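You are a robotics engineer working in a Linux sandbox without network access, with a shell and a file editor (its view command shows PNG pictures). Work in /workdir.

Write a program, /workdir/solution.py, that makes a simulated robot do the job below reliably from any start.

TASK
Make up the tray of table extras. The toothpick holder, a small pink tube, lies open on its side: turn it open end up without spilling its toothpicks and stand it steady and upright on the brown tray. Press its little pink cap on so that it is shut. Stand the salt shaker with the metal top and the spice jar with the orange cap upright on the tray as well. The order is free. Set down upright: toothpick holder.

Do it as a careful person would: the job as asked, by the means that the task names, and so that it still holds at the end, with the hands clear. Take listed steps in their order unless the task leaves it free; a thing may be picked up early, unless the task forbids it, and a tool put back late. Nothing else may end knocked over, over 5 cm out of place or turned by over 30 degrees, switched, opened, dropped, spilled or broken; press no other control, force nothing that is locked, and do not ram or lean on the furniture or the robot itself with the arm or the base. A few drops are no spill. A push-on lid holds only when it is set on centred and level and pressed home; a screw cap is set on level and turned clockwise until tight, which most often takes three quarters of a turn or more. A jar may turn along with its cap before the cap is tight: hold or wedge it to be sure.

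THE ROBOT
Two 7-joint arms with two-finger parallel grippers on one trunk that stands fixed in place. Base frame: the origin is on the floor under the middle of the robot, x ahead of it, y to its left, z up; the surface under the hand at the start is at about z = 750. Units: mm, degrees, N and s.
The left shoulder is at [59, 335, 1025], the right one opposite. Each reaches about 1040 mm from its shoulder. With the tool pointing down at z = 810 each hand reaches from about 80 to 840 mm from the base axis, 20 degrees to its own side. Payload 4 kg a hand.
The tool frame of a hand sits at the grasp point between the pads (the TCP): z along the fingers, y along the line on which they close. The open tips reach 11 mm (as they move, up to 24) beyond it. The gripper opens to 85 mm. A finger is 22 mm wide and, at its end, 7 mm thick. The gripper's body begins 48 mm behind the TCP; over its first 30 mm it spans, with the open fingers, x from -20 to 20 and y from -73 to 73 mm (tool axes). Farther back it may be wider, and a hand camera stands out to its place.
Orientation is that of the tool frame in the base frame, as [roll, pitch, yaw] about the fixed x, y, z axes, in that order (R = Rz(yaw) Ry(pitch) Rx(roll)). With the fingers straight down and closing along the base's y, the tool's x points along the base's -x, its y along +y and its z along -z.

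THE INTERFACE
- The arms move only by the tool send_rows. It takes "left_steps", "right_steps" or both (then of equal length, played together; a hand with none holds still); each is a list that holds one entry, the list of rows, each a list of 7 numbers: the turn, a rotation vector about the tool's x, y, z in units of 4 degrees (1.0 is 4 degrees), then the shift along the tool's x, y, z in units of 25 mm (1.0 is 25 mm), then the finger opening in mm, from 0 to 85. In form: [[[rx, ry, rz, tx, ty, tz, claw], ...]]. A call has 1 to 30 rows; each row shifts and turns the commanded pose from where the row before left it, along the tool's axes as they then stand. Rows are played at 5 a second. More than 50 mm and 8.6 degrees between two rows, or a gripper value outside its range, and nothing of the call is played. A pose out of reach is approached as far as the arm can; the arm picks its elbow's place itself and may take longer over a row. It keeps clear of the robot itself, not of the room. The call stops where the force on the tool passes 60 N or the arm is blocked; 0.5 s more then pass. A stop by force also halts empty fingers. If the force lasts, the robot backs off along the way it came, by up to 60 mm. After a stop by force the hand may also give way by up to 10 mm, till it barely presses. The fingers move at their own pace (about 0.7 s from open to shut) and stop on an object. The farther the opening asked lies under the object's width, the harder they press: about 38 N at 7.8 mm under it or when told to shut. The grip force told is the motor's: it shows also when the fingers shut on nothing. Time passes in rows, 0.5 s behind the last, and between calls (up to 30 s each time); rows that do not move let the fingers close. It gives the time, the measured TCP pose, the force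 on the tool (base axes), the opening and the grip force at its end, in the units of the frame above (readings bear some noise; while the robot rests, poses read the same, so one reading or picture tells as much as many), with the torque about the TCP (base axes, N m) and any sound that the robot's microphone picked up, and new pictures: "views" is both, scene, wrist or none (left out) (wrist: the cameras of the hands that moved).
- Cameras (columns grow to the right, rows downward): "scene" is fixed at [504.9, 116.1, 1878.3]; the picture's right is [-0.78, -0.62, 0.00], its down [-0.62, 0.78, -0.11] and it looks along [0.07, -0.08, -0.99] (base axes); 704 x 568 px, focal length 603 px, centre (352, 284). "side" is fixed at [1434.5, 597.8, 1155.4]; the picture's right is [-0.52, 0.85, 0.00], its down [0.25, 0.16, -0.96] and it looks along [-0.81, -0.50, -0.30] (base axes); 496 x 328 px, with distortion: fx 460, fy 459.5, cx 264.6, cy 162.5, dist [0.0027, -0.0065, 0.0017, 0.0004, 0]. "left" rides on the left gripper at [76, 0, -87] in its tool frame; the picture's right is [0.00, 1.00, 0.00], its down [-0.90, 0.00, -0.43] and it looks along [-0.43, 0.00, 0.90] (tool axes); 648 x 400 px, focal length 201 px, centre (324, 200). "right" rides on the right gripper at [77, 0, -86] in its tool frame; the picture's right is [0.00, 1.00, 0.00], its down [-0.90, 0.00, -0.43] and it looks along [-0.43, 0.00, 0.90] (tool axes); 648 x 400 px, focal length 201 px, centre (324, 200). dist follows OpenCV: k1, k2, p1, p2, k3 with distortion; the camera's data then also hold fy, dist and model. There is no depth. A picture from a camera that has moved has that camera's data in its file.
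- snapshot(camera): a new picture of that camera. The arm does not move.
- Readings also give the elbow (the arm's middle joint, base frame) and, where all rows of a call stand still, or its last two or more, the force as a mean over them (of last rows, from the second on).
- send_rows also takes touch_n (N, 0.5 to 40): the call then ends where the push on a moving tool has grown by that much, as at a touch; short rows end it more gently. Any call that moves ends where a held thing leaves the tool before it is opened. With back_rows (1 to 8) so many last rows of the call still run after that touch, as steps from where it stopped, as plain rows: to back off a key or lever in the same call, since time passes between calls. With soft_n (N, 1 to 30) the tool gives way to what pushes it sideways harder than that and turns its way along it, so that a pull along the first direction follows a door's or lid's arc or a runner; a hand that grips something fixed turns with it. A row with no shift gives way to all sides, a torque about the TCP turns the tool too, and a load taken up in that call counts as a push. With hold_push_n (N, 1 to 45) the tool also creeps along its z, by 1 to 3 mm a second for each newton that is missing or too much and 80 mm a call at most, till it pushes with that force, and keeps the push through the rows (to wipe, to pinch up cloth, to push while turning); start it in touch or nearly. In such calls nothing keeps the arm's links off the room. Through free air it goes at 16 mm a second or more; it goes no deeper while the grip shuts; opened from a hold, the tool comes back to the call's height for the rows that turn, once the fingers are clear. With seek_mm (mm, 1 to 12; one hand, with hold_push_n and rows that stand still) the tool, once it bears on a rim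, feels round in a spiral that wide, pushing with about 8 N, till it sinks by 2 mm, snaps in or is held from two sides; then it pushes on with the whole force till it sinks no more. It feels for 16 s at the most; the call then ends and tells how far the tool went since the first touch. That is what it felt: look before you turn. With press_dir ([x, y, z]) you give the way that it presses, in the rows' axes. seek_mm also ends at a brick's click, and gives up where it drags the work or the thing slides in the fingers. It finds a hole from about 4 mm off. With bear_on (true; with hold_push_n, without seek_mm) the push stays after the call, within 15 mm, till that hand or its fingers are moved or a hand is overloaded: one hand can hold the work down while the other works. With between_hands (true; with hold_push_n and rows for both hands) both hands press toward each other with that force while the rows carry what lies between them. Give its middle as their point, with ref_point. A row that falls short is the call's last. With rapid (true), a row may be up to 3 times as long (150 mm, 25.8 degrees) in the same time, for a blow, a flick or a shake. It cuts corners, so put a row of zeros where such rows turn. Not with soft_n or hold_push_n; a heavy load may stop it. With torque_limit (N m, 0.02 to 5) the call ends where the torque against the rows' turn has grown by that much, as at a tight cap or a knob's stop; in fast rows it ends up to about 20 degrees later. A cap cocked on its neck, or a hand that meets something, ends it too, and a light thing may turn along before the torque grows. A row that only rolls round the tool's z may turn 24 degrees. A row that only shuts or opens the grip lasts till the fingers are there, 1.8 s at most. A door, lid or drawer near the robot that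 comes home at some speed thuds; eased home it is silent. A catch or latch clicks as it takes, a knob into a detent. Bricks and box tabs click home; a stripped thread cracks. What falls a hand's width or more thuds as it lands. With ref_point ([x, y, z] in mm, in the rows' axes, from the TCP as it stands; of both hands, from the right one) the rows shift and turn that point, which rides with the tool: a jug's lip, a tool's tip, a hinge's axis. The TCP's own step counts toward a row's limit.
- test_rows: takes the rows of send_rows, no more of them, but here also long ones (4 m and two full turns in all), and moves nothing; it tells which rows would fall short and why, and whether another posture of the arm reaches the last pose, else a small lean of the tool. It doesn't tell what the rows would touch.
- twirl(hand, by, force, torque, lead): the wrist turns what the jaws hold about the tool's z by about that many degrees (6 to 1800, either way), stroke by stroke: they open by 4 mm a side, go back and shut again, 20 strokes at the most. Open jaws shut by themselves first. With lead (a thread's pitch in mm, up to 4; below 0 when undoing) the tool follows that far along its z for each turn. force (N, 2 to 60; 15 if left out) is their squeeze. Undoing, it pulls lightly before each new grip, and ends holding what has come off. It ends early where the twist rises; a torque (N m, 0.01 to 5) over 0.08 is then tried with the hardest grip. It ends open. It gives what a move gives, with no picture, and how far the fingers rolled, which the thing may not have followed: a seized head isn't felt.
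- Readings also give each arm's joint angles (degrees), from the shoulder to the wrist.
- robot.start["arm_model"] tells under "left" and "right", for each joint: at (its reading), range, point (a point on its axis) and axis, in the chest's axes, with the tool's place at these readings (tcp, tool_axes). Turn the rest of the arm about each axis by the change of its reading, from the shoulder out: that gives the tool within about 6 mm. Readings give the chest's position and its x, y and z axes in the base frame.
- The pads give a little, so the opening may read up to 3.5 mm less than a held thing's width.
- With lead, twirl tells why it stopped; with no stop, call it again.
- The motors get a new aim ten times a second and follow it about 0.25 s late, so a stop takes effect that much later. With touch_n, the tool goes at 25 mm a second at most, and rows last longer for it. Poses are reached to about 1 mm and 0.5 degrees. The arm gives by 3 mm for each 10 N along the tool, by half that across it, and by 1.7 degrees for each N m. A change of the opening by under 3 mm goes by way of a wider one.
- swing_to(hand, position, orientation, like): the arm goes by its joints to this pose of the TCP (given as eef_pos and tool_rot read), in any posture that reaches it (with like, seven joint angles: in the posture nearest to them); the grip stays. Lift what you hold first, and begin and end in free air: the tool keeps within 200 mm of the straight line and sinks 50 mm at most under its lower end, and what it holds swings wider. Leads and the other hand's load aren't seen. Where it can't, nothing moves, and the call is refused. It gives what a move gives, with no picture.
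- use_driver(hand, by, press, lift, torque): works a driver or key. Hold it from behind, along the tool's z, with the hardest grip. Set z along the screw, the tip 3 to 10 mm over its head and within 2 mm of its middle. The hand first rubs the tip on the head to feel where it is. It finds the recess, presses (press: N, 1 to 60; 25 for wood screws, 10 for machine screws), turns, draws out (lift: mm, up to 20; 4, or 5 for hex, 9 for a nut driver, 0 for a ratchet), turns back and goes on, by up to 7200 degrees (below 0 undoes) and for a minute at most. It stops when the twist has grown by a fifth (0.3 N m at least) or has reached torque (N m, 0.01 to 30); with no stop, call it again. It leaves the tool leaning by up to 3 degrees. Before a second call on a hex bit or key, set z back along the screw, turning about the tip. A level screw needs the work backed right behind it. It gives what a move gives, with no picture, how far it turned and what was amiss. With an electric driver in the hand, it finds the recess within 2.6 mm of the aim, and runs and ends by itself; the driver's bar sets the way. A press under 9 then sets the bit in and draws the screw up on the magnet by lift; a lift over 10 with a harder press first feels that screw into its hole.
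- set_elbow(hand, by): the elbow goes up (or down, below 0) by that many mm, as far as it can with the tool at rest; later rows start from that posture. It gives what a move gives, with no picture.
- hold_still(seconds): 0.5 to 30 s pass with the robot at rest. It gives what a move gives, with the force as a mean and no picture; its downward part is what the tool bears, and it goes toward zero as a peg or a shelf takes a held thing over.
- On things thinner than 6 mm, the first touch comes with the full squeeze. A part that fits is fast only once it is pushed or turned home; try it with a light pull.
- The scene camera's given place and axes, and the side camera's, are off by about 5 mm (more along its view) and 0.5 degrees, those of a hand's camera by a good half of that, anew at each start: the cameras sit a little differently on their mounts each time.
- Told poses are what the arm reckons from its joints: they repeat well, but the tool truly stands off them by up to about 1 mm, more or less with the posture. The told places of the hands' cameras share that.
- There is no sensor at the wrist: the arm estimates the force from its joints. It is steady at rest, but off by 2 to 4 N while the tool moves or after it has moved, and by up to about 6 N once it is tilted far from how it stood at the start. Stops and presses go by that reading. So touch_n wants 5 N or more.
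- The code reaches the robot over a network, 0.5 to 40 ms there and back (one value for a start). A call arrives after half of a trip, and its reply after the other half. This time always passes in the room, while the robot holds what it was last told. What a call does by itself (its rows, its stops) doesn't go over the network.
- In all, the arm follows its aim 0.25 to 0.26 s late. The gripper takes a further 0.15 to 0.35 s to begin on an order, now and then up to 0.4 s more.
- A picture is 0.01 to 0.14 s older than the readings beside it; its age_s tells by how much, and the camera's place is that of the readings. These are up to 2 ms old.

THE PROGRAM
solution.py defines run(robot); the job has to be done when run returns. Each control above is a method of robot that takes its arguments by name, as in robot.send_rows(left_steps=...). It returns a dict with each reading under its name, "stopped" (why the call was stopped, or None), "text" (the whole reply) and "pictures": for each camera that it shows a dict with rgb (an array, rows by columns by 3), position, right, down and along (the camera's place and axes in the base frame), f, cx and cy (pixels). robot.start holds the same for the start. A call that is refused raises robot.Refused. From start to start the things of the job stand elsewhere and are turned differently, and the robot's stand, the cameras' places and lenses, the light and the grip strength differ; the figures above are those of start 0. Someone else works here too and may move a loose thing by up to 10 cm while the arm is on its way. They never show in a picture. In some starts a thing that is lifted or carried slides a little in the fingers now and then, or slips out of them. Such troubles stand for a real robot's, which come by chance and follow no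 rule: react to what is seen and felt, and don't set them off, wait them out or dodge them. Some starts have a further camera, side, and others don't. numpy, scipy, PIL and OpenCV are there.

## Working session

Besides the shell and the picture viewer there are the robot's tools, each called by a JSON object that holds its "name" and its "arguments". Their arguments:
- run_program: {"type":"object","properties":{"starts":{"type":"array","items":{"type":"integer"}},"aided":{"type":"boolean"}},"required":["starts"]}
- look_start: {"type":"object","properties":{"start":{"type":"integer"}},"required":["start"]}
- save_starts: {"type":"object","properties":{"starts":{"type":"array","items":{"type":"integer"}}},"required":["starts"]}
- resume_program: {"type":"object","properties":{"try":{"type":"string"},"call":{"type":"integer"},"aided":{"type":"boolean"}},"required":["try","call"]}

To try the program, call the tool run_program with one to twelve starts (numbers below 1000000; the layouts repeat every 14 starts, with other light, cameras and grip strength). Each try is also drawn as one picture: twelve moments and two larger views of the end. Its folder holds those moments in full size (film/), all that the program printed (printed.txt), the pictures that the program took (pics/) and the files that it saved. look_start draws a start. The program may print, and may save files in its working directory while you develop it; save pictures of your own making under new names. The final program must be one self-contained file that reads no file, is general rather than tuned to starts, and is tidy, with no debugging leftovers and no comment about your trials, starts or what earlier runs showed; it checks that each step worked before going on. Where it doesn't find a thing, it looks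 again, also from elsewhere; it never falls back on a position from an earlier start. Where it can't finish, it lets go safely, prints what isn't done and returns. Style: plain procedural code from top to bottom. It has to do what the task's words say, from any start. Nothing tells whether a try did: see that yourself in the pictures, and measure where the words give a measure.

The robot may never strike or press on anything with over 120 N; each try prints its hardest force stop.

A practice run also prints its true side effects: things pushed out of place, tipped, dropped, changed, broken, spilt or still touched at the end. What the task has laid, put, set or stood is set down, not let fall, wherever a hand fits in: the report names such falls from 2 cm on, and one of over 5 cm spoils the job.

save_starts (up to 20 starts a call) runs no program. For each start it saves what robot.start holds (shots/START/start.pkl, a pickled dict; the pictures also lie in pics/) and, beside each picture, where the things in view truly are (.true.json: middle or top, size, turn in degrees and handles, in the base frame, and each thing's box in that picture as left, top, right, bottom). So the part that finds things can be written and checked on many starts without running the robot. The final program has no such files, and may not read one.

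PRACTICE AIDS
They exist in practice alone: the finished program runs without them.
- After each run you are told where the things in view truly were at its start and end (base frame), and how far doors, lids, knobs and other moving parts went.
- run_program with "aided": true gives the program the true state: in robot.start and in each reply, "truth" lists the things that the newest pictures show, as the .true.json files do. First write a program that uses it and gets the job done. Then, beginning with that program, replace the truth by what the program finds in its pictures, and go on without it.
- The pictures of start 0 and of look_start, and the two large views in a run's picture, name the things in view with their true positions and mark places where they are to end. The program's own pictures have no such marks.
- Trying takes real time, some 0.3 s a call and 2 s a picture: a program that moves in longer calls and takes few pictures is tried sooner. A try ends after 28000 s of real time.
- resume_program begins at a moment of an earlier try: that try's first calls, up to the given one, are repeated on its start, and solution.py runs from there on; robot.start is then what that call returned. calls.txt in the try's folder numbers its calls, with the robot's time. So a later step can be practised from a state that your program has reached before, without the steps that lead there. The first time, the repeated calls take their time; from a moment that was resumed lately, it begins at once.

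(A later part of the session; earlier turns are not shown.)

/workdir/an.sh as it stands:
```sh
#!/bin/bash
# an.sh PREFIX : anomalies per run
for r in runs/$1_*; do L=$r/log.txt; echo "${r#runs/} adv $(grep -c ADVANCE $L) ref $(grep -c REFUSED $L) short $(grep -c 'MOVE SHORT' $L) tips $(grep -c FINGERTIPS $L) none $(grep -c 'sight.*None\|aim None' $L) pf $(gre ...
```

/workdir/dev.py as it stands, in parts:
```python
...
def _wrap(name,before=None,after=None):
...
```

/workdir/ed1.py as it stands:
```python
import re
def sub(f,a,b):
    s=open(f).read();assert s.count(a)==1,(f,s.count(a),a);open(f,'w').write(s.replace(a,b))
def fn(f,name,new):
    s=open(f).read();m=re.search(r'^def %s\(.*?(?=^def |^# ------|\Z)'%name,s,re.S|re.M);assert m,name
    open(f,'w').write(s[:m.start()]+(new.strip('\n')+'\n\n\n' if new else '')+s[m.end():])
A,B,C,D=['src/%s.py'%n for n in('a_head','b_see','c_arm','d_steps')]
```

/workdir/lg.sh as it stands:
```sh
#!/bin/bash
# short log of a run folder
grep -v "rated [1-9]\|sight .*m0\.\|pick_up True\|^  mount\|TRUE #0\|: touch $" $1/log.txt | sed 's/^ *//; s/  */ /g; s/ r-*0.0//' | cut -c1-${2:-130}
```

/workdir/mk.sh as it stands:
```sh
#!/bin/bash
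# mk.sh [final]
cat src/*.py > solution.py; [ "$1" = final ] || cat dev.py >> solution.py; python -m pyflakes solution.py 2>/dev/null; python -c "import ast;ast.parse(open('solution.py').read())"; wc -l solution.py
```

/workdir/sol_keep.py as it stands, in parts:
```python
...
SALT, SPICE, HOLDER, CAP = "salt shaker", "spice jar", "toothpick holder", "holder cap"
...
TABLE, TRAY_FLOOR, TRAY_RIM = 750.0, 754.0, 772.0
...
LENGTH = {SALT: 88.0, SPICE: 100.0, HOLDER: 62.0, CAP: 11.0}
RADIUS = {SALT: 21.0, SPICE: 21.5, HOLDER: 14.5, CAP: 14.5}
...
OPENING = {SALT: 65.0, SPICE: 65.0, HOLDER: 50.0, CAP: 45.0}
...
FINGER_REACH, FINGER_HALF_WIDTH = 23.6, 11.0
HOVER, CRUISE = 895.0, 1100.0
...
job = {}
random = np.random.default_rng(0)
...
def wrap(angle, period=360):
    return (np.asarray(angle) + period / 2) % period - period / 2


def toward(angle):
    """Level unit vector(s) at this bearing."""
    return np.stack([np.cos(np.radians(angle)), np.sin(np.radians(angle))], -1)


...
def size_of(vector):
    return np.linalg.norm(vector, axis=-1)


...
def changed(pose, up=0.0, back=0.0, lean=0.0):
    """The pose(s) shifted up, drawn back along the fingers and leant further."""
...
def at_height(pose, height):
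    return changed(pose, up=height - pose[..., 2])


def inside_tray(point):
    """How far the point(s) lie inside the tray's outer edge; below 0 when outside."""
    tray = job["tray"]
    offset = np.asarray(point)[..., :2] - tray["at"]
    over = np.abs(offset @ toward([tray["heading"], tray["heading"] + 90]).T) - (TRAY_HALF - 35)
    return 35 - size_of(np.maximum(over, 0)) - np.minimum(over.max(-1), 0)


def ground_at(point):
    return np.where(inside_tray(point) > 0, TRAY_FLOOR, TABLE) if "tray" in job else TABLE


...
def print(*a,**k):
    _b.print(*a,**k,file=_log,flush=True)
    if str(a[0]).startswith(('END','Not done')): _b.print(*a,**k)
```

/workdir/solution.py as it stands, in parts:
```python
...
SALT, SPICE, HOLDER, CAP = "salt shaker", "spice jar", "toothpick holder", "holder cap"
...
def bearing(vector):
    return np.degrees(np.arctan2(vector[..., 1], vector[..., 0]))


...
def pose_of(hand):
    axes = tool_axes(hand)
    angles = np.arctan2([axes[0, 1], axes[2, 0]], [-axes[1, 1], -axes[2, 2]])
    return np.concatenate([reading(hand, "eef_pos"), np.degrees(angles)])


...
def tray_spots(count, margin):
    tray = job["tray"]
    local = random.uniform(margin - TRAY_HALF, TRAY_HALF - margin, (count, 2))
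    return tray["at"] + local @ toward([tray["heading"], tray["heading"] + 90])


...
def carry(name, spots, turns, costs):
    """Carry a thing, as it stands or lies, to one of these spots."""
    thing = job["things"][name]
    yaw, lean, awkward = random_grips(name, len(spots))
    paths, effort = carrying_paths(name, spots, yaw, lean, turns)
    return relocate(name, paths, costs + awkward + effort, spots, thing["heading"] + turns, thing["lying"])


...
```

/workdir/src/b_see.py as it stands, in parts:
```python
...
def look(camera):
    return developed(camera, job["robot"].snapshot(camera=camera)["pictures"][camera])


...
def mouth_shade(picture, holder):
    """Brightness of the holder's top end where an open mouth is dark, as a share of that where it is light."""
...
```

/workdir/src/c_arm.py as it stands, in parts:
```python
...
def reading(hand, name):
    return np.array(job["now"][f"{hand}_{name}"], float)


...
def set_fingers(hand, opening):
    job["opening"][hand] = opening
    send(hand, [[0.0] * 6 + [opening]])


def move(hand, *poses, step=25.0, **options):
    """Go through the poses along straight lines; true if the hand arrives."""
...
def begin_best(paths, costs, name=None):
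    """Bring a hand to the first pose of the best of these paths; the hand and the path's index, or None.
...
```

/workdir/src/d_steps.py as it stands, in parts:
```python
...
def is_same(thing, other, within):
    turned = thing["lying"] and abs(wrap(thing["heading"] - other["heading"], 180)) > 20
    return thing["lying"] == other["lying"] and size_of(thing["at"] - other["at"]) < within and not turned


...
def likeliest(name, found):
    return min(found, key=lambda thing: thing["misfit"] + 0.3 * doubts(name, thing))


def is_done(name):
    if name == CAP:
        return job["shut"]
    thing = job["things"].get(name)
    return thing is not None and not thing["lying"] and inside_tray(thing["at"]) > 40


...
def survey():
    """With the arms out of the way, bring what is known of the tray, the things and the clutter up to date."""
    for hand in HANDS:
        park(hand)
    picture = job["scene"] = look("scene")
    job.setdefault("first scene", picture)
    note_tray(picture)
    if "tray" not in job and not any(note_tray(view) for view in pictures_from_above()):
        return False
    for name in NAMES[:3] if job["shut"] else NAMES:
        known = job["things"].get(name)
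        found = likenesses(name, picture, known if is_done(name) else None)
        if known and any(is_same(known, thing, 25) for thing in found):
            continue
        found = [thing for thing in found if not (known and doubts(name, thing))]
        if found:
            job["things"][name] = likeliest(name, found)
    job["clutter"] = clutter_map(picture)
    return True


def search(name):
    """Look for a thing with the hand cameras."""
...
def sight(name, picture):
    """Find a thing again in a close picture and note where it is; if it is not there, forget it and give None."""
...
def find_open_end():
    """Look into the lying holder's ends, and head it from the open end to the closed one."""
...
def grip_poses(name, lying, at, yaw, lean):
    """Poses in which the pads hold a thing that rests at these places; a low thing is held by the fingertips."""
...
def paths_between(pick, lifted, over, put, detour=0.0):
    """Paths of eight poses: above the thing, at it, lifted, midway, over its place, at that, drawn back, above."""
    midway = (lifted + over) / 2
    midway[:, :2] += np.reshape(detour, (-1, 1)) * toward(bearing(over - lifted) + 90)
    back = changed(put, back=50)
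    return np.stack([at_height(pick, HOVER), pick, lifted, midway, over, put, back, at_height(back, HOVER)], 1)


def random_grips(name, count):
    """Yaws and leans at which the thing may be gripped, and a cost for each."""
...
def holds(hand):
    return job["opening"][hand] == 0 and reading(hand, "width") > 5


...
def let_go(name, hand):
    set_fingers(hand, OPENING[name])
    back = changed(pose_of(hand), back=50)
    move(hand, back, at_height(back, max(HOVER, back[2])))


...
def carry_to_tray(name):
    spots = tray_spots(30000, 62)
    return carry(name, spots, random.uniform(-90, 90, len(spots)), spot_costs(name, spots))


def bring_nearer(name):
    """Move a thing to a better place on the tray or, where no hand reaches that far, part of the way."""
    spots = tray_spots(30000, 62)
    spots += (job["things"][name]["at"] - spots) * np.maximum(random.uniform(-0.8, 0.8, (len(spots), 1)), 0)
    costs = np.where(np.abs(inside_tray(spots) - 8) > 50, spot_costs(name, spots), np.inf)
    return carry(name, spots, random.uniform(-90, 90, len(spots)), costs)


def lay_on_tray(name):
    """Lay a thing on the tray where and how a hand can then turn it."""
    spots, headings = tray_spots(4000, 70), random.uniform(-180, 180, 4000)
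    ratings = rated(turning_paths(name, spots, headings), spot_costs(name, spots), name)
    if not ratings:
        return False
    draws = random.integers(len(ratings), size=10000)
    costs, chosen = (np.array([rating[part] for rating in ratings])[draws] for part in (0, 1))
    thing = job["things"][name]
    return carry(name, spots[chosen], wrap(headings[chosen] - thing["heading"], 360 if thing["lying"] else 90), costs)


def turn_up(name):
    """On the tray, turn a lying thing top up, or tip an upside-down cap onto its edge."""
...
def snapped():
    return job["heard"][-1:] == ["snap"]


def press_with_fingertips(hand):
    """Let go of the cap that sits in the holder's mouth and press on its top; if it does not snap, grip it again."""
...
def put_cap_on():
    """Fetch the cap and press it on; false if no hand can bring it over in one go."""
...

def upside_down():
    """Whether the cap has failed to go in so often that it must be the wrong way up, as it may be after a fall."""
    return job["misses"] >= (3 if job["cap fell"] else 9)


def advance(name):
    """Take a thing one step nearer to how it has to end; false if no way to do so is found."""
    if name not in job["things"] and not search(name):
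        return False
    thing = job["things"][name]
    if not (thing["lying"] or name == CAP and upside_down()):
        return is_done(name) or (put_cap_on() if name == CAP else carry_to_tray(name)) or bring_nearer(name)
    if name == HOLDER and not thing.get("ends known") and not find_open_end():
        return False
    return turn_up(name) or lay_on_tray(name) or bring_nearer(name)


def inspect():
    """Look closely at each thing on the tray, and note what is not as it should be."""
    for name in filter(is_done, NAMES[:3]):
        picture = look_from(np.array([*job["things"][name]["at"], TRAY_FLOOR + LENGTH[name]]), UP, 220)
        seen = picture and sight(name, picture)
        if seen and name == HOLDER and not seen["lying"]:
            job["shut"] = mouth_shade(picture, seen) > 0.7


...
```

```bash
cd /workdir; for r in $(ls -d runs/* | tail -3); do echo == $r; ./lg.sh $r 130 | grep -v "cap in hand" | sed -n '/DROP/,$p' | head -45; done
```

```text
== runs/035_start126
DROP [ -1.4 -15.7]
TRUE #15 t428 cap 528 43 770 90 y -80.0
TRUE #16 t430 cap 527 48 768 90 y -80.0
#25 t444 ADVANCE cap [527. 46.7] LYING h10 m0.43
rated 0 ok 1.1s 
NEARER
rated 0 ok 1.8s 
advance FAILED
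#26 t444 ADVANCE cap [526.9 46.7] LYING h10 m0.42
rated 0 ok 1.3s 
NEARER
rated 0 ok 1.8s 
advance FAILED
#27 t444 ADVANCE cap [526.9 46.5] LYING h10 m0.42
rated 0 ok 1.2s 
NEARER
rated 0 ok 1.8s 
advance FAILED
#28 t444 ADVANCE cap [526.9 46.7] LYING h11 m0.50
rated 0 ok 1.1s 
NEARER
rated 0 ok 1.9s 
advance FAILED
#29 t444 ADVANCE cap [527. 46.5] LYING h10 m0.41
rated 0 ok 1.4s 
NEARER
rated 0 ok 2.0s 
advance FAILED
#30 t444 INSPECT
mouth_shade h67 0.12
Not done: the holder cap is not pressed on.
END #46 t516 cpu 57 False misses 0
== runs/036_start126
DROP [ 9.5 13.2]
TRUE #15 t429 cap 572 303 761 179 y 130.0
TRUE #16 t431 cap 572 301 759 180 y 130.0
#25 t444 ADVANCE cap [570.1 299.8] h40 m0.26
INHAND #34 cap [-0.6 0.5 20.7] tilt 180 w 28.8 at [572. 301. 760.]
#44 t475 aim [537.5 156.4 811.1 246.9 0. ] holder [537.2 155.6] h-23 m0.52
#52 t488 aim [537.8 156.1 811.1 246.6 0. ] holder [537.4 155.2] h-23 m0.52
INHAND #56 cap [-0.1 -0. 23.1] tilt 180 w 28.8 at [554. 211. 787.]
#60 t502 aim None holder [537.4 155.2] h-23 m0.52
#68 t519 ADVANCE cap [554.8 208.6] h-18 m0.22
#81 t544 send_rows l [533.6 219.6 811.5] F [0.5, 0.4, 0.4] w 0.0 stopped in row 3 (left hand): the held thing left the tool 
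TRUE #81 t544 cap 526 226 759 180 y 166.0
#81 t544 aim None holder [537.4 155.2] h-23 m0.52
#87 t556 ADVANCE cap [525.3 223.8] h-13 m0.35
INHAND #95 cap [-2.6 -0.2 21.9] tilt 180 w 28.8 at [527. 225. 759.]
#118 t595 aim [ 537.3 155.4 811.1 -113.2 0. ] holder [537.3 155.3] h-23 m0.52
#126 t609 aim [ 537.3 156. 811.1 -113.3 0. ] holder [537.3 155.9] h-23 m0.52
#134 t622 aim [ 536.9 156.3 811.1 -113.2 0. ] holder [536.8 156.2] h-23 m0.52
#147 t651 ADVANCE cap [560.5 208.8] h67 m0.22
rated 0 ok 0.0s 
#170 t696 ADVANCE cap [538.1 358.4] h7 m0.31
INHAND #178 cap [-8.3 -0.5 24. ] tilt 180 w 28.8 at [537. 356. 759.]
#195 t737 ADVANCE cap [539. 360.6] LYING h96 m0.24
INHAND #203 cap [ 4. -0.3 26.1] tilt 90 w 28.8 at [539. 360. 768.]
#220 t778 ADVANCE cap [539.3 363.3] h185 m0.23
INHAND #228 cap [-1.9 -0.4 20.7] tilt 2 w 29.2 at [540. 361. 760.]
#240 t808 aim [535.4 154.7 811.1 246. 0. ] holder [535.9 155.9] h-24 m0.52
#243 t816 send_rows l [536.2 154.6 839.4] F [0.0, 0.0, 2.5] w 28.8 stopped in row 21 (left hand): touch ['heard: snap']
TRUE #243 t816 holder 538 156 785 1 y -114.0
INHAND #243 cap [-1.6 -0. 20.4] tilt 1 w 28.8 at [537. 156. 819.]
#249 t826 INSPECT
mouth_shade h65 0.96
END #267 t866 cpu 58 True misses 0
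== runs/037_start126
DROP [ 6.5 12.9]
TRUE #15 t430 cap 543 168 821 0 y -110.0
#25 t445 ADVANCE cap None
#25 t445 SEARCH holder cap
advance FAILED
#53 t506 ADVANCE cap [532.7 156.5] LYING h161 m1.51
rated 0 ok 0.0s 
rated 0 ok 1.4s 
NEARER
rated 0 ok 1.8s 
advance FAILED
#54 t506 ADVANCE cap None
#54 t506 SEARCH holder cap
advance FAILED
#82 t566 ADVANCE cap None
#82 t566 SEARCH holder cap
rated 0 ok 0.0s 
rated 0 ok 0.9s 
NEARER
rated 0 ok 1.4s 
advance FAILED
#97 t603 ADVANCE cap [532.7 156.4] LYING h160 m1.46
rated 0 ok 0.0s 
rated 0 ok 1.0s 
NEARER
rated 0 ok 1.5s 
advance FAILED
#98 t603 INSPECT
#112 t643 sight holder None
Not done: the holder cap is not pressed on.
END #116 t651 cpu 66 False misses 0
```

```bash
cd /workdir; cat > t34.py <<'EOF'
import glob,re,numpy as np
rows=[]
for f in sorted(glob.glob('runs/02[6-9]_*/log.txt')+glob.glob('runs/03[0-3]_*/log.txt')):
    s=open(f).read()
    for blk in s.split('ADVANCE cap')[1:]:
        t=re.search(r'INHAND #\d+ cap \[(.*?)\] tilt (\d+) w \S+ at \[(.*?)\]',blk);c=re.findall(r'cap in hand (\S+)',blk)
        if not t or len(c)<3: continue
        rel=np.array(t[1].split(),float);c=np.array(c,float)
        aims=re.findall(r'aim (\S+)',blk);snap='snap' in blk
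        rows.append([rel[0],c[0],c[1:3].mean()])
        print(f[5:-8],'z',t[3].split()[2],'tilt',t[2],'true %.1f %.1f %.1f'%tuple(rel),'first %.1f later %.1f'%(c[0],c[1:3].mean()),'aims',len(aims),'snap' if snap else '', 'TIPS' if 'FINGERTIPS' in blk else '')
R=np.array(rows);print((R[:,1]-R[:,0]).mean(),(R[:,1]-R[:,0]).std(),(R[:,2]-R[:,0]).mean(),(R[:,2]-R[:,0]).std())
EOF
python t34.py
```

```text
026_start7 z 760. tilt 1 true -0.7 -0.6 21.3 first -0.7 later -1.2 aims 1 snap 
027_start36 z 756. tilt 1 true -0.1 0.1 21.2 first -0.1 later -0.5 aims 1 snap 
028_start36 z 755. tilt 0 true -1.9 -1.3 23.0 first -0.3 later -1.2 aims 1 snap 
029_start100 z 755. tilt 0 true -1.5 0.4 22.3 first -0.1 later -1.8 aims 1 snap 
029_start101 z 757. tilt 0 true 1.1 -0.1 20.2 first 0.7 later -0.5 aims 1 snap 
029_start102 z 756. tilt 0 true -0.4 0.9 21.3 first -0.9 later -0.6 aims 1 snap 
029_start103 z 756. tilt 0 true -1.0 -0.5 21.4 first -0.9 later -2.7 aims 1 snap 
029_start104 z 755. tilt 0 true -2.0 -0.1 22.6 first -0.1 later -1.1 aims 1 snap 
029_start105 z 759. tilt 0 true -0.2 -0.1 22.3 first -0.3 later 0.3 aims 1 snap 
029_start106 z 756. tilt 0 true 1.4 1.0 21.1 first 0.7 later 0.8 aims 1 snap 
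029_start107 z 756. tilt 1 true 0.6 1.0 21.2 first 0.1 later -1.4 aims 1 snap 
029_start108 z 756. tilt 3 true 0.1 -0.0 20.4 first 0.5 later -0.3 aims 1 snap 
029_start109 z 755. tilt 0 true -0.5 0.1 22.3 first 0.1 later -1.6 aims 1 snap 
029_start110 z 760. tilt 1 true -2.0 0.6 21.2 first -0.7 later -0.2 aims 1 snap 
029_start111 z 755. tilt 0 true 1.5 0.5 22.9 first 0.9 later -0.4 aims 1 snap 
030_start112 z 756. tilt 3 true -0.1 -0.1 21.2 first -0.7 later -0.1 aims 1 snap 
030_start113 z 755. tilt 0 true -1.2 -0.8 22.6 first -2.3 later -1.5 aims 3  
030_start113 z 760. tilt 1 true 1.7 -0.3 20.6 first -0.1 later -0.1 aims 1 snap 
030_start114 z 756. tilt 0 true -1.5 0.2 21.7 first -0.9 later -0.7 aims 1 snap 
030_start115 z 756. tilt 3 true 0.8 1.2 20.9 first 0.1 later 0.1 aims 1 snap TIPS
030_start116 z 756. tilt 0 true -0.5 0.1 21.4 first 0.1 later -1.5 aims 1 snap 
030_start117 z 756. tilt 2 true -0.1 0.4 20.9 first -1.5 later -1.6 aims 1 snap 
030_start118 z 756. tilt 2 true 1.3 0.1 22.4 first -0.7 later 0.5 aims 1 snap 
030_start119 z 759. tilt 1 true 0.8 0.3 22.4 first -0.3 later 0.1 aims 3 snap 
030_start120 z 756. tilt 3 true -0.2 0.2 21.4 first -0.1 later -0.8 aims 1 snap 
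030_start121 z 756. tilt 3 true -0.2 -0.1 22.4 first 0.1 later -0.2 aims 1 snap 
030_start122 z 755. tilt 0 true -0.6 0.2 22.0 first -0.3 later -0.8 aims 1 snap 
030_start123 z 756. tilt 1 true -1.6 0.2 21.9 first -0.1 later -0.5 aims 1 snap 
032_start124 z 760. tilt 1 true -0.1 0.2 22.2 first 1.9 later 1.8 aims 1 snap 
032_start126 z 756. tilt 3 true 0.9 0.0 21.2 first -0.5 later 1.6 aims 1  
032_start131 z 756. tilt 2 true -0.3 -0.8 21.5 first -2.3 later -1.5 aims 3 snap 
032_start133 z 760. tilt 1 true -0.7 -0.3 21.3 first -0.7 later -0.1 aims 3 snap 
033_start126 z 759. tilt 0 true -2.2 0.2 22.9 first -0.5 later -0.6 aims 1 snap 
-0.015151515151515178 1.10566618123007 -0.26969696969696977 1.053561017342396
```

```bash
cd /workdir; cp -r src src_v4; cat > ed8.py <<'EOF'
from ed1 import *
fn(D,'pick_up','''
def come_down(name, hand, path):
    """Go from the path's first pose to its second, at the thing, correcting the path by sight; true on arrival."""
    planned, pick = job["things"][name], path[1]
    for pose in (path[0], (path[0] + path[1]) / 2):
        if pose[2] < HOVER and not move(hand, at_height(pick, pose[2]), touch_n=12):
            return False
        seen = sight(name, look(hand))
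        if not (seen and is_same(seen, planned, 25)):
            return False
        period = 180 if planned["lying"] else 90 if name == CAP else 1
        shift = np.array([*(seen["at"] - planned["at"]), 0, wrap(seen["heading"] - planned["heading"], period), 0])
        pick = path[1] + shift
    path[:3] += shift
    return move(hand, pick, step=5, touch_n=12)


def pick_up(name, hand, path):
    """Come down on the thing and grip it; true if it is held."""
    if not come_down(name, hand, path):
        return False
    set_fingers(hand, 0.0)
    if abs(reading(hand, "width") + 1.5 - 2 * RADIUS[name]) > 6:
        set_fingers(hand, OPENING[name])
        job["mistakes"][name].append(job["things"].pop(name))
        return False
    return True
''')
sub(D,'''def lay_on_tray(name):''','''def roll_clear(name):
    """Roll a lying thing away from the tray's rim, with the open fingers astride it just above the rim."""
    thing, count = job["things"][name], 2000
    yaw, lean, awkward = random_grips(name, count)
    first = changed(grip_poses(name, True, thing["at"], yaw, lean), up=TRAY_RIM - 1 - ground_at(thing["at"]))
    last = first.copy()
    last[:, :2] += random.uniform(-70, 70, (count, 1)) * toward(yaw + 90)
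    gain = np.abs(inside_tray(last) - 8) - np.abs(inside_tray(first) - 8)
    paths = paths_between(first, (first + last) / 2, last, last)
    begun = begin_best(paths, np.where(gain > 15, awkward - gain / 2, np.inf), name)
    if begun and come_down(name, begun[0], paths[begun[1]]):
        move(begun[0], last[begun[1]], step=4, touch_n=12)
        del job["things"][name]
    return bool(begun)


def lay_on_tray(name):''')
sub(D,'''def upside_down():''','''def seat_loose_cap():
    """If the cap has dropped onto the holder, square the two up from two sides and press it home; true if it snaps."""
    holder, height = job["things"][HOLDER], TRAY_FLOOR + LENGTH[HOLDER] + FINGER_REACH
    seats = np.array([[*holder["at"], height - 6, holder["heading"] + turn, 0] for turn in (0, 90, 180, 270)])
    paths = np.stack([at_height(seats, HOVER), seats, seats + [0, 0, 0, 90, 0]], 1)
    begun = begin_best(paths, np.zeros(len(paths)))
    if begun is None:
        return False
    hand, path = begun[0], paths[begun[1]]
    for pose in path[1:]:
        if not move(hand, pose, step=5, touch_n=12):
            return False
        set_fingers(hand, 2 * RADIUS[CAP] - 3)
        set_fingers(hand, 70.0)
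    if move(hand, at_height(path[2], height + 1.5)):
        set_fingers(hand, 0.0)
        if holds(hand):
            press_with_fingertips(hand)
    let_go(CAP, hand)
    job["shut"] = snapped()
    return job["shut"]


def upside_down():''')
fn(D,'advance','''
def advance(name):
    """Take a thing one step nearer to how it has to end; false if no way to do so is found."""
    if name not in job["things"]:
        search(name)
    thing = job["things"].get(name)
    if name == CAP and (thing is None or size_of(thing["at"] - job["things"][HOLDER]["at"]) < 25):
        job["things"].pop(CAP, None)
        return seat_loose_cap()
    if thing is None:
        return False
    if not (thing["lying"] or name == CAP and upside_down()):
        return is_done(name) or (put_cap_on() if name == CAP else carry_to_tray(name)) or bring_nearer(name)
    if name == HOLDER and not thing.get("ends known") and not find_open_end():
        return False
    return turn_up(name) or lay_on_tray(name) or bring_nearer(name) or thing["lying"] and roll_clear(name)
''')
sub(D,'''    if found:
        job["things"][name] = likeliest(name, found)
    return bool(found)
''','''    if found:
        job["things"][name] = likeliest(name, found)
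''')
sub(D,'''job["shut"] = mouth_shade(picture, seen) > 0.7''','''job["shut"] &= bool(mouth_shade(picture, seen) > 0.7)''')
EOF
python ed8.py; cat >> dev.py <<'EOF'
_wrap('roll_clear',lambda n:'  ROLL')
_wrap('seat_loose_cap',lambda:'  SEAT',lambda r,dt:'  seat %s'%r)
EOF
./mk.sh; grep -n "snapshot" runs/035_start126/calls.txt | tail -12 | tr '\n' ';';  grep -n "snapshot" runs/037_start126/calls.txt | sed -n '/4[0-9][0-9]\.[0-9] s/p' | tr '\n' ';'
```

```text
1363 solution.py
207:207 417.9 s snapshot;218:218 431.1 s snapshot;225:225 443.7 s snapshot;226:226 450.1 s snapshot;227:227 456.6 s snapshot;228:228 462.8 s snapshot;229:229 469.3 s snapshot;230:230 476.4 s snapshot;233:233 486.2 s snapshot;237:237 494.0 s snapshot;242:242 508.0 s snapshot;246:246 516.0 s snapshot;205:205 415.6 s snapshot;207:207 418.8 s snapshot;218:218 432.6 s snapshot;225:225 444.8 s snapshot;229:229 455.2 s snapshot;233:233 461.7 s snapshot;239:239 474.4 s snapshot;244:244 483.4 s snapshot;250:250 497.5 s snapshot;
```

```bash
cd /workdir; cat > ed9.py <<'EOF'
from ed1 import *
sub(D,'''    hand, path = begun[0], paths[begun[1]]
    for pose in path[1:]:''','''    hand, path = begun[0], paths[begun[1]]
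    job["heard"] = []
    for pose in path[1:]:''')
EOF
python ed9.py; ./mk.sh
```

```text
1364 solution.py
```

{"name": "resume_program", "arguments": {"try": "035_start126", "call": 225, "aided": true}}

```text
start 126: the program ran to its end; ended at 531 s after 44 calls; force stops 0; side effects: none; picture: runs/038_start126/film.png
truly, at the start (base frame, mm): toothpick holder middle [479.0, -161.0, 764.0], turned -45.0 degrees; canteen tray middle [606.0, 224.0, 761.0], turned 90.0 degrees; salt shaker middle [888.0, -100.0, 794.0], turned -84.0 degrees; spice jar middle [1013.0, 260.0, 800.0], turned 6.0 degrees; jug lid middle [682.0, -402.0, 970.0], turned 28.0 degrees; curry plate middle [496.0, -317.0, 764.0], turned -50.0 degrees; water jug middle [660.0, -414.0, 859.0], turned 28.0 degrees; holder cap middle [660.0, -140.0, 755.0], turned -90.0 degrees; yoghurt plate middle [496.0, -505.0, 764.0], turned -15.0 degrees; chicken scrap middle [830.0, -232.0, 765.0], turned -117.0 degrees; chicken bone middle [845.0, -239.0, 766.0], turned -142.0 degrees; jug lid middle [751.0, -570.0, 997.0], turned 2.0 degrees; tumbler middle [730.0, 495.0, 796.0], turned -90.0 degrees; chicken scrap middle [851.0, -259.0, 767.0], turned -70.0 degrees
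truly, at the end (base frame, mm): toothpick holder middle [538.0, 158.0, 785.0], turned -113.0 degrees; canteen tray middle [606.0, 224.0, 761.0], turned 90.0 degrees; salt shaker middle [691.0, 353.0, 798.0], turned -50.0 degrees; spice jar middle [691.0, 245.0, 804.0], turned 53.0 degrees
END #43 t531 cpu 22 True misses 0
```

{"name": "resume_program", "arguments": {"try": "037_start126", "call": 225, "aided": true}}

```text
start 126: the program ran to its end; ended at 570 s after 56 calls; force stops 0; side effects: none; picture: runs/039_start126/film.png
truly, at the start (base frame, mm): toothpick holder middle [479.0, -161.0, 764.0], turned -45.0 degrees; canteen tray middle [606.0, 224.0, 761.0], turned 90.0 degrees; salt shaker middle [888.0, -100.0, 794.0], turned -84.0 degrees; spice jar middle [1013.0, 260.0, 800.0], turned 6.0 degrees; jug lid middle [682.0, -402.0, 970.0], turned 28.0 degrees; curry plate middle [496.0, -317.0, 764.0], turned -50.0 degrees; water jug middle [660.0, -414.0, 859.0], turned 28.0 degrees; holder cap middle [660.0, -140.0, 755.0], turned -90.0 degrees; yoghurt plate middle [496.0, -505.0, 764.0], turned -15.0 degrees; chicken scrap middle [830.0, -232.0, 765.0], turned -117.0 degrees; chicken bone middle [845.0, -239.0, 766.0], turned -142.0 degrees; jug lid middle [751.0, -570.0, 997.0], turned 2.0 degrees; tumbler middle [730.0, 495.0, 796.0], turned -90.0 degrees; chicken scrap middle [851.0, -259.0, 767.0], turned -70.0 degrees
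truly, at the end (base frame, mm): toothpick holder middle [538.0, 157.0, 785.0], turned -113.0 degrees; canteen tray middle [606.0, 224.0, 761.0], turned 90.0 degrees; salt shaker middle [691.0, 353.0, 798.0], turned -50.0 degrees; spice jar middle [691.0, 245.0, 804.0], turned 53.0 degrees
END #55 t570 cpu 26 True misses 0
```

```bash
cd /workdir; for r in $(ls -d runs/* | tail -2); do echo == $r; ./lg.sh $r 130 | grep -v "cap in hand" | head -45; done
```

```text
== runs/038_start126
tray [605. 220.] h90 m0.89
#1 t444 ADVANCE cap [534.7 74.2] h43 m0.32
TRUE #3 t460 cap 535 75 759 0 y -135.0
INHAND #9 cap [-1.6 -0.2 21.6] tilt 0 w 28.8 at [535. 76. 760.]
#18 t477 aim [538. 159.1 811.1 66.9 0. ] holder [537.8 158.6] h67 m0.47
#21 t485 send_rows l [538.4 159.2 840.8] F [-0.4, 0.1, 0.8] w 28.8 stopped in row 21 (left hand): touch ['heard: snap']
#27 t495 INSPECT
mouth_shade h66 1.00
END #43 t531 cpu 22 True misses 0
== runs/039_start126
tray [605. 220.] h90 m0.89
#1 t445 ADVANCE holder None
#1 t445 SEARCH toothpick holder
TRUE #3 t462 cap 543 168 821 0 y -110.0
#11 t478 sight holder None
advance FAILED
#16 t491 ADVANCE cap [533.5 156.3] LYING h-20 m1.45
SEAT
INHAND #21 cap [ 0.8 0.5 11.8] tilt 4 w 28.8 at [537. 157. 821.]
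INHAND #27 cap [ 0.2 0.5 21.7] tilt 2 w 28.8 at [536. 158. 820.]
FINGERTIPS from [535.4 158.1 841.7 69.2 -0.1]
#31 t523 send_rows l [537.1 157.9 847.8] F [-0.3, 0.4, 1.9] w 0.0 stopped in row 19 (left hand): touch ['heard: snap']
seat True
#39 t535 INSPECT
mouth_shade h-21 1.01
END #55 t570 cpu 26 True misses 0
```

```bash
cd /workdir; cat x4.py; cat runs/025_start31/printed.txt | tail -3; grep -h "TRUE" runs/025_start31/log.txt runs/025_start33/log.txt runs/025_start36/log.txt | tail -12
```

```text
def run(robot):
    import json
    R=_Robot(robot);get_ready(R)
    for hand in HANDS: rise(hand)
    survey();flip=int(abs(robot.start['pictures']['scene']['position'][2]))%2
    for k,name in enumerate((SALT,SPICE)):
        for _ in range(3):
            if name not in job['things']: survey()
            if (k+flip)%2 and not is_done(name): carry_to_tray(name);continue
            hs=np.arange(0,360,3.);sp=np.tile(job['things'][name]['at'],(len(hs),1))
            if not relocate(name,turning_paths(name,sp,hs),random.uniform(0,5,len(hs)),sp,hs,True): carry_to_tray(name);continue
            if R.T[name][3]>60 or name not in job['things'] or job['things'][name]['lying']: break
        job['things'].pop(name,0)
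    for hand in HANDS: park(hand)
    out=[]
    def note(cam):
        r=R.snapshot(camera=cam);t={t['name']:t for t in r['truth'] if t['name'] in (SALT,SPICE)};out.append((r['pictures'][cam],cam,t));return t
    note('scene');print('T',R.T)
    for name in (SALT,SPICE):
        c=np.array(R.T[name][:3],float)
        for d in ((0,0,1),(-.4,.3,.87),(.1,-.5,.85))[:3 if name==SALT else 2]:
            count=12000;direction=np.array(d);cams=c+220*(direction+random.uniform(-.2,.2,(count,3)))
            poses=np.column_stack([cams,random.uniform(-180,180,count),random.uniform(-10,70,count)]);poses[:,:3]-=axes_of(poses)@CAMERA_PLACE
            rays=((c-cams)[:,None]@axes_of(poses))[:,0];us=(rays@[-.24,0,.97]>.955*size_of(rays))&(poses[:,2]>HOVER-10)
            b=begin_best(poses[:,None],np.where(us,0,np.inf))
            if b: note(b[0])
    for hand in HANDS: park(hand)
    import pickle;pickle.dump((out,{k:job[k] for k in('white','mount offset','tray')},R.T),open('lying.pkl','wb'))
    print('END',R.n,R.T.get(SALT),R.T.get(SPICE))
END 136 (518.0, 258.0, 773.0, 93) (611.0, 269.0, 776.0, 90)
      TRUE #0 t0 cap 610 -190 755 0 y -90.0
      TRUE #19 t47 salt 663 -102 816 3 y -169.0
      TRUE #21 t49 salt 662 -48 798 0 y -163.0
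      TRUE #42 t83 tray 571 117 761 0 y -90.0
      TRUE #44 t85 tray 575 108 761 0 y -91.0
      TRUE #48 t92 salt 657 -46 773 93 y -157.0
      TRUE #0 t0 holder 429 -161 764 90 y -45.0
      TRUE #0 t0 tray 548 138 761 0 y -99.0
      TRUE #0 t0 salt 860 -83 794 0 y -143.0
      TRUE #0 t0 spice 972 -82 800 0 y 146.0
      TRUE #0 t0 cap 610 -140 755 0 y -90.0
      TRUE #118 t206 spice 591 276 776 90 y -176.0
```

```bash
cd /workdir; cat > x8.py <<'EOF'

_lg=let_go;_flag=[]
def let_go(name,hand):
    if _flag and holds(hand):
        p=changed(pose_of(hand),up=17);move(hand,p)
        g=np.array([inside_tray(p[:2]+e)-inside_tray(p[:2]) for e in np.eye(2)])
        p[:2]-=g*(inside_tray(p)-(30 if name!=HOLDER else 27));move(hand,p,step=5);_flag.clear()
    _lg(name,hand)
_adv=advance;_seen=set()
def advance(name):
    thing=job["things"].get(name)
    if name not in _seen and thing and thing["lying"] and name!=CAP:
        s=tray_spots(40000,58);s=s[inside_tray(s)<64]
        g=np.stack([inside_tray(s+e)-inside_tray(s) for e in np.eye(2)],-1)
        _flag.append(1)
        r=carry(name,s,wrap(bearing(g)+90-thing["heading"],180),np.zeros(len(s)))
        if not _flag: _seen.add(name);print('WEDGED',name)
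        _flag.clear();job["things"].pop(name,0)
        return True
    return _adv(name)
EOF
cat src/*.py dev.py x8.py > solution.py
```

```text
(no output)
```

{"name": "resume_program", "arguments": {"try": "025_start31", "call": 136, "aided": true}}

```text
start 31: the program ran to its end; ended at 1014 s after 360 calls; force stops 0; side effects: none; picture: runs/040_start31/film.png
truly, at the start (base frame, mm): toothpick holder middle [379.0, -161.0, 764.0], turned -45.0 degrees; canteen tray middle [520.0, 170.0, 761.0], turned -90.0 degrees; salt shaker middle [890.0, 122.0, 794.0], turned -30.0 degrees; spice jar middle [815.0, 247.0, 800.0], turned 166.0 degrees; jug lid middle [582.0, -402.0, 970.0], turned 28.0 degrees; holder cap middle [560.0, -140.0, 755.0], turned -90.0 degrees; water jug middle [560.0, -414.0, 859.0], turned 28.0 degrees; curry plate middle [396.0, -317.0, 764.0], turned -50.0 degrees; chicken scrap middle [730.0, -232.0, 765.0], turned -117.0 degrees; chicken bone middle [745.0, -239.0, 766.0], turned -142.0 degrees; chicken scrap middle [751.0, -259.0, 767.0], turned -70.0 degrees; flatbread piece middle [765.0, -242.0, 758.0]; chicken scrap middle [772.0, -245.0, 765.0], turned -105.0 degrees; bread plate middle [775.0, -255.0, 764.0], turned -80.0 degrees; tumbler middle [630.0, 495.0, 796.0], turned -90.0 degrees; lid middle [815.0, 247.0, 844.0], turned 166.0 degrees
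truly, at the end (base frame, mm): toothpick holder middle [578.0, 36.0, 785.0], turned -127.0 degrees; canteen tray middle [520.0, 170.0, 761.0], turned -90.0 degrees; salt shaker middle [433.0, 165.0, 798.0], turned 99.0 degrees; spice jar middle [592.0, 225.0, 804.0], turned -67.0 degrees; yoghurt plate middle [396.0, -505.0, 764.0], turned -15.0 degrees; jug lid middle [582.0, -402.0, 970.0], turned 28.0 degrees
END #359 t1014 cpu 124 True misses 0
```

```bash
cd /workdir; for r in $(ls -d runs/* | tail -1); do echo == $r; ./lg.sh $r 130 | grep -v "cap in hand" | head -100; done
```

```text
== runs/040_start31
TRUE #1 t259 cap 560 -140 755 0 y -90.0
tray [520. 170.] h90 m0.89
INHAND #13 salt [ 7.1 -0.6 11.8] tilt 93 w 38.8 at [517. 258. 773.]
TRUE #22 t308 salt 398 213 773 93 y 170.0
WEDGED salt shaker
#29 t320 ADVANCE salt [397.5 215. ] LYING h82 m0.24
rated 0 ok 1.9s 
NEARER
rated 0 ok 1.9s 
ROLL
TRUE #38 t354 salt 446 216 772 93 y -176.0
#43 t364 ADVANCE salt [447.5 220. ] LYING h105 m0.24
rated 0 ok 0.0s 
INHAND #52 salt [ 2.6 -0.5 7.9] tilt 93 w 38.0 at [444. 217. 773.]
#65 t418 ADVANCE salt [431.1 121.3] LYING h68 m0.19
rated 0 ok 0.0s 
#91 t470 ADVANCE salt [432.7 163.8] LYING h-45 m0.21
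#93 swing_to REFUSED it found no way there; nothing moved
INHAND #101 salt [-1.9 0.5 11.3] tilt 93 w 38.8 at [437. 165. 773.]
TRUE #112 t508 salt 433 165 798 0 y 99.0
INHAND #127 holder [-0.5 -0.1 12.2] tilt 90 w 28.8 at [ 378. -160. 765.]
TRUE #138 t559 holder 441 -12 769 91 y -88.0
WEDGED toothpick holder
#144 t570 ADVANCE holder [441.3 -13. ] LYING h1 m0.78
mouth_shade h1 0.80
mouth_shade h179 1.27
rated 0 ok 1.5s 
NEARER
rated 0 ok 1.7s 
ROLL
TRUE #163 t622 holder 443 18 769 90 y -93.0
TRUE #164 t625 holder 443 13 768 90 y -93.0
#167 t631 ADVANCE holder [443.1 12.1] LYING h177 m0.48
mouth_shade h177 1.24
mouth_shade h356 0.75
rated 0 ok 0.0s 
INHAND #187 holder [-0.4 0.3 14.8] tilt 90 w 28.8 at [443. 14. 769.]
#202 t707 ADVANCE holder [577.7 34.7] LYING h412 m0.29
INHAND #210 holder [-0.1 0.2 17.7] tilt 90 w 28.8 at [578. 33. 769.]
#227 t748 ADVANCE cap [ 560.1 -141.3] h0 m0.29
INHAND #236 cap [ 0.7 -0.2 20.4] tilt 1 w 29.1 at [ 560. -140. 756.]
#248 t782 aim [578.2 34.8 811.1 142.5 0. ] holder [577.7 35.2] h413 m0.48
#251 t790 send_rows r [578. 35.1 839.5] F [-1.6, 0.2, 3.5] w 28.8 stopped in row 23 (right hand): touch ['heard: snap']
#257 t802 INSPECT
mouth_shade h414 1.03
INHAND #286 spice [ 3.2 -0. 12.4] tilt 90 w 42.8 at [611. 270. 775.]
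TRUE #294 t886 spice 638 204 775 91 y 180.0
WEDGED spice jar
#300 t896 ADVANCE spice [641.4 199.4] LYING h87 m0.32
rated 0 ok 0.9s 
NEARER
rated 0 ok 1.1s 
ROLL
TRUE #308 t920 spice 581 217 776 90 y -15.0
#312 t929 ADVANCE spice [586.7 211.9] LYING h427 m0.94
INHAND #320 spice [ 7.4 0.1 16.4] tilt 91 w 41.6 at [580. 218. 775.]
TRUE #336 t967 spice 592 225 804 0 y -67.0
#342 t977 INSPECT
mouth_shade h412 1.01
END #359 t1014 cpu 124 True misses 0
```

```bash
cd /workdir; cat > x6.py <<'EOF'

_adv=advance;_seen=set();_rng=np.random.default_rng()
def advance(name):
    if name not in _seen and name in job["things"] and name==(SALT,SPICE,HOLDER)[int(job["robot"].start["pictures"]["scene"]["position"][2]*10)%3]:
        _seen.add(name)
        d=_rng.uniform(60,100)*toward(_rng.uniform(0,360))
        job["tray"]["at"]=job["tray"]["at"]+d
        for t in job["things"].values():
            if inside_tray(t["at"]+d)>20: t["at"]=t["at"]+d
        print('TAMPER',name,d)
    return _adv(name)
EOF
cat src/*.py dev.py x6.py > solution.py
```

```text
(no output)
```

{"name": "run_program", "arguments": {"starts": [140,141,142,143,144], "aided": true}}

```text
start 140: the program ran to its end; ended at 470 s after 239 calls; force stops 0; side effects: none; picture: runs/041_start140/film.png
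truly, at the start (base frame, mm): toothpick holder middle [479.0, -161.0, 764.0], turned -45.0 degrees; canteen tray middle [606.0, 224.0, 761.0], turned 90.0 degrees; salt shaker middle [888.0, -100.0, 794.0], turned -84.0 degrees; spice jar middle [1013.0, 260.0, 800.0], turned 6.0 degrees; curry plate middle [496.0, -317.0, 764.0], turned -50.0 degrees; jug lid middle [682.0, -402.0, 970.0], turned 28.0 degrees; holder cap middle [660.0, -140.0, 755.0], turned -90.0 degrees; tumbler middle [730.0, 495.0, 796.0], turned -90.0 degrees; water jug middle [660.0, -414.0, 859.0], turned 28.0 degrees
truly, at the end (base frame, mm): toothpick holder middle [513.0, 109.0, 785.0], turned -104.0 degrees; canteen tray middle [606.0, 224.0, 761.0], turned 90.0 degrees; salt shaker middle [600.0, 363.0, 798.0], turned -116.0 degrees; spice jar middle [689.0, 297.0, 804.0], turned 77.0 degrees
END #239 t470 cpu 54 True misses 0

start 141: the program ran to its end; ended at 398 s after 199 calls; force stops 0; side effects: none; picture: runs/041_start141/film.png
truly, at the start (base frame, mm): toothpick holder middle [429.0, -161.0, 764.0], turned -45.0 degrees; canteen tray middle [539.0, 73.0, 761.0], turned 5.0 degrees; salt shaker middle [930.0, 147.0, 794.0], turned 25.0 degrees; spice jar middle [941.0, -89.0, 800.0], turned -154.0 degrees; jug lid middle [632.0, -402.0, 970.0], turned 28.0 degrees; water jug middle [610.0, -414.0, 859.0], turned 28.0 degrees; curry plate middle [446.0, -317.0, 764.0], turned -50.0 degrees; holder cap middle [610.0, -140.0, 755.0], turned -90.0 degrees; chicken scrap middle [780.0, -232.0, 765.0], turned -117.0 degrees; chicken bone middle [795.0, -239.0, 766.0], turned -142.0 degrees; yoghurt plate middle [446.0, -505.0, 764.0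], turned -15.0 degrees; chicken scrap middle [801.0, -259.0, 767.0], turned -70.0 degrees; jug lid middle [701.0, -570.0, 997.0], turned 2.0 degrees; tumbler middle [680.0, 495.0, 796.0], turned -90.0 degrees; flatbread piece middle [815.0, -242.0, 758.0]; chicken scrap middle [822.0, -245.0, 765.0], turned -105.0 degrees
truly, at the end (base frame, mm): toothpick holder middle [478.0, 133.0, 785.0], turned -114.0 degrees; canteen tray middle [539.0, 73.0, 761.0], turned 5.0 degrees; salt shaker middle [679.0, 171.0, 798.0], turned 19.0 degrees; spice jar middle [686.0, 57.0, 804.0], turned -93.0 degrees
END #199 t398 cpu 41 True misses 0

start 142: the program ran to its end; ended at 494 s after 252 calls; force stops 0; side effects: none; picture: runs/041_start142/film.png
truly, at the start (base frame, mm): toothpick holder middle [429.0, -161.0, 764.0], turned -45.0 degrees; canteen tray middle [505.0, 202.0, 761.0], turned 82.0 degrees; salt shaker middle [781.0, 38.0, 794.0], turned 65.0 degrees; spice jar middle [940.0, 239.0, 800.0], turned -173.0 degrees; jug lid middle [632.0, -402.0, 970.0], turned 28.0 degrees; curry plate middle [446.0, -317.0, 764.0], turned -50.0 degrees; holder cap middle [610.0, -140.0, 755.0], turned -90.0 degrees; water jug middle [610.0, -414.0, 859.0], turned 28.0 degrees; chicken scrap middle [780.0, -232.0, 765.0], turned -117.0 degrees; chicken bone middle [795.0, -239.0, 766.0], turned -142.0 degrees; chicken scrap middle [801.0, -259.0, 767.0], turned -70.0 degrees; tumbler middle [680.0, 495.0, 796.0], turned -90.0 degrees; yoghurt plate middle [446.0, -505.0, 764.0], turned -15.0 degrees; flatbread piece middle [815.0, -242.0, 758.0]; chicken scrap middle [822.0, -245.0, 765.0], turned -105.0 degrees; bread plate middle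 [825.0, -255.0, 764.0], turned -80.0 degrees
truly, at the end (base frame, mm): toothpick holder middle [473.0, 107.0, 785.0], turned -125.0 degrees; canteen tray middle [505.0, 201.0, 761.0], turned 82.0 degrees; salt shaker middle [454.0, 337.0, 798.0], turned 126.0 degrees; spice jar middle [605.0, 321.0, 804.0], turned -161.0 degrees; yoghurt plate middle [446.0, -505.0, 764.0], turned -15.0 degrees
END #252 t494 cpu 53 True misses 0

start 143: the program ran to its end; ended at 362 s after 180 calls; force stops 0; side effects: none; picture: runs/041_start143/film.png
truly, at the start (base frame, mm): toothpick holder middle [379.0, -161.0, 764.0], turned -45.0 degrees; canteen tray middle [520.0, 170.0, 761.0], turned -90.0 degrees; salt shaker middle [890.0, 122.0, 794.0], turned -30.0 degrees; spice jar middle [815.0, 247.0, 800.0], turned 166.0 degrees; jug lid middle [582.0, -402.0, 970.0], turned 28.0 degrees; holder cap middle [560.0, -140.0, 755.0], turned -90.0 degrees; water jug middle [560.0, -414.0, 859.0], turned 28.0 degrees; curry plate middle [396.0, -317.0, 764.0], turned -50.0 degrees; chicken scrap middle [730.0, -232.0, 765.0], turned -117.0 degrees; chicken bone middle [745.0, -239.0, 766.0], turned -142.0 degrees; chicken scrap middle [751.0, -259.0, 767.0], turned -70.0 degrees; lid middle [815.0, 247.0, 844.0], turned 166.0 degrees; flatbread piece middle [765.0, -242.0, 758.0]; chicken scrap middle [772.0, -245.0, 765.0], turned -105.0 degrees; tumbler middle [630.0, 495.0, 796.0], turned -90.0 degrees; bread plate middle [775.0, -255.0, 764.0], turned -80.0 degrees
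truly, at the end (base frame, mm): toothpick holder middle [501.0, 24.0, 785.0], turned -111.0 degrees; canteen tray middle [520.0, 170.0, 761.0], turned -90.0 degrees; salt shaker middle [439.0, 237.0, 798.0], turned 51.0 degrees; spice jar middle [588.0, 303.0, 804.0], turned -170.0 degrees; yoghurt plate middle [396.0, -505.0, 764.0], turned -15.0 degrees; jug lid middle [582.0, -402.0, 970.0], turned 28.0 degrees
END #180 t362 cpu 47 True misses 0

start 144: the program ran to its end; ended at 380 s after 191 calls; force stops 0; side effects: none; picture: runs/041_start144/film.png
truly, at the start (base frame, mm): toothpick holder middle [429.0, -111.0, 764.0], turned -45.0 degrees; canteen tray middle [561.0, 242.0, 761.0], turned 86.0 degrees; salt shaker middle [683.0, -51.0, 794.0], turned 166.0 degrees; spice jar middle [891.0, 43.0, 800.0], turned -180.0 degrees; jug lid middle [632.0, -352.0, 970.0], turned 28.0 degrees; curry plate middle [446.0, -267.0, 764.0], turned -50.0 degrees; water jug middle [610.0, -364.0, 859.0], turned 28.0 degrees; holder cap middle [610.0, -90.0, 755.0], turned -90.0 degrees; yoghurt plate middle [446.0, -455.0, 764.0], turned -15.0 degrees
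truly, at the end (base frame, mm): toothpick holder middle [520.0, 134.0, 785.0], turned -115.0 degrees; canteen tray middle [561.0, 242.0, 761.0], turned 86.0 degrees; salt shaker middle [634.0, 255.0, 798.0], turned 174.0 degrees; spice jar middle [659.0, 372.0, 804.0], turned -97.0 degrees
END #191 t380 cpu 46 True misses 0
```

```bash
cd /workdir; ./an.sh 041; for s in 140 142; do echo == $s; ./lg.sh runs/041_start$s 120 | grep -v "cap in hand\|mouth_sh" | head -42; done
```

```text
041_start140 adv 7.43 1.17 0.42 1.21 1.02 
041_start141 adv 5.45 1.22 0.61 1.24 0.97 
041_start142 adv 7 none 1.55 1.15 0.48 1.15 1.02 
041_start143 adv 5.57 1.18 0.99 
041_start144 adv 5.66 1.17 0.59 1.20 1.00 
== 140
tray [600. 225.] h90 m0.93
#9 t24 ADVANCE salt [887.5 -96.5] h0 m0.06
INHAND #17 salt [1.3 0.7 1.2] tilt 0 w 38.9 at [ 887. -101. 794.]
INHAND #18 salt [-23.8 0.4 26.4] tilt 2 w 34.7 at [ 893. -106. 795.]
#25 t62 ADVANCE salt [ 892. -104.] h0 m0.18
INHAND #33 salt [-0.1 0.9 1.8] tilt 0 w 38.4 at [ 893. -106. 794.]
#60 t125 ADVANCE spice [1007.2 263.8] h41 m0.63
INHAND #68 spice [-13.9 -0.1 4.4] tilt 1 w 42.3 at [1013. 261. 800.]
TAMPER toothpick holder [78.9 -0.4]
#87 t175 ADVANCE holder [ 477.9 -163.8] LYING h45 m0.52
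INHAND #108 holder [-0.3 0.5 18.5] tilt 90 w 28.8 at [ 478. -160. 765.]
tray [600. 225.] h90 m0.89
#127 t255 ADVANCE holder [625. 99.1] LYING h69 m0.51
rated 0 ok 0.0s 
INHAND #151 holder [-2.2 -0.5 15.8] tilt 90 w 29.1 at [628. 99. 769.]
INHAND #152 holder [-3.2 0.1 21.2] tilt 100 w 28.8 at [627. 97. 792.]
#165 t343 ADVANCE holder [511.6 108.4] LYING h64 m0.47
INHAND #173 holder [-1.8 -0.5 18.7] tilt 90 w 28.8 at [509. 108. 768.]
#190 t385 ADVANCE cap [ 659.3 -140.3] h3 m0.30
INHAND #198 cap [-1.4 -0.4 21.5] tilt 0 w 28.8 at [ 660. -140. 756.]
#214 t418 aim [512.2 111.2 811.1 74.7 0. ] holder [512.1 110.5] h-15 m0.44
#217 t427 send_rows r [513.7 111.6 840.9] F [0.3, -0.7, 2.4] w 28.8 stopped in row 25 (right hand): touch ['heard: snap'
TRUE #217 t427 holder 514 110 785 0 y -104.0
INHAND #217 cap [-1.9 -0.4 21.9] tilt 1 w 28.8 at [513. 110. 819.]
#223 t437 INSPECT
END #239 t470 cpu 54 True misses 0
== 142
tray [505. 200.] h82 m0.91
#9 t26 ADVANCE salt [779.5 37. ] h0 m0.04
INHAND #17 salt [1.1 0.9 0.5] tilt 0 w 39.6 at [781. 38. 794.]
#40 t81 ADVANCE spice [936.8 240.4] h1 m0.96
INHAND #48 spice [-10.8 0.8 9. ] tilt 1 w 42.4 at [942. 238. 800.]
TAMPER toothpick holder [ 12. -62.2]
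#68 t129 ADVANCE holder [ 428.1 -165.1] LYING h45 m0.54
INHAND #91 holder [-0.3 -0.6 15.9] tilt 90 w 28.8 at [ 429. -161. 765.]
TRUE #101 t201 holder 468 36 768 90 y -61.0
tray [505. 195.] h84 m0.87
#108 t214 ADVANCE holder [466. 32.] LYING h32 m0.67
INHAND #132 holder [-0.2 -0.3 13.6] tilt 89 w 28.8 at [469. 35. 769.]
#146 t301 ADVANCE holder [473. 106.4] LYING h56 m0.45
INHAND #156 holder [-4.1 -0.5 16.8] tilt 90 w 28.8 at [473. 108. 768.]
#174 t350 ADVANCE cap [ 610. -142.9] h3 m0.33
INHAND #182 cap [ 0.4 0.2 21.9] tilt 0 w 28.8 at [ 610. -140. 756.]
INHAND #186 cap [ 1.2 1. 25.9] tilt 0 w 28.8 at [607. -78. 784.]
#196 t380 aim None holder [473.9 106.6] h62 m0.36
#205 t399 ADVANCE cap [523.5 76.6] h61 m0.29
INHAND #213 cap [-1.5 0.7 22.9] tilt 0 w 28.8 at [525. 78. 759.]
#221 t425 aim [470.8 104.9 811.1 144.7 0. ] holder [471.4 104.5] h55 m0.36
#224 t434 send_rows r [471.5 105.5 841.3] F [1.1, -0.1, 0.5] w 28.8 stopped in row 24 (right hand): touch ['heard: snap'
#230 t445 INSPECT
END #252 t494 cpu 53 True misses 0
```

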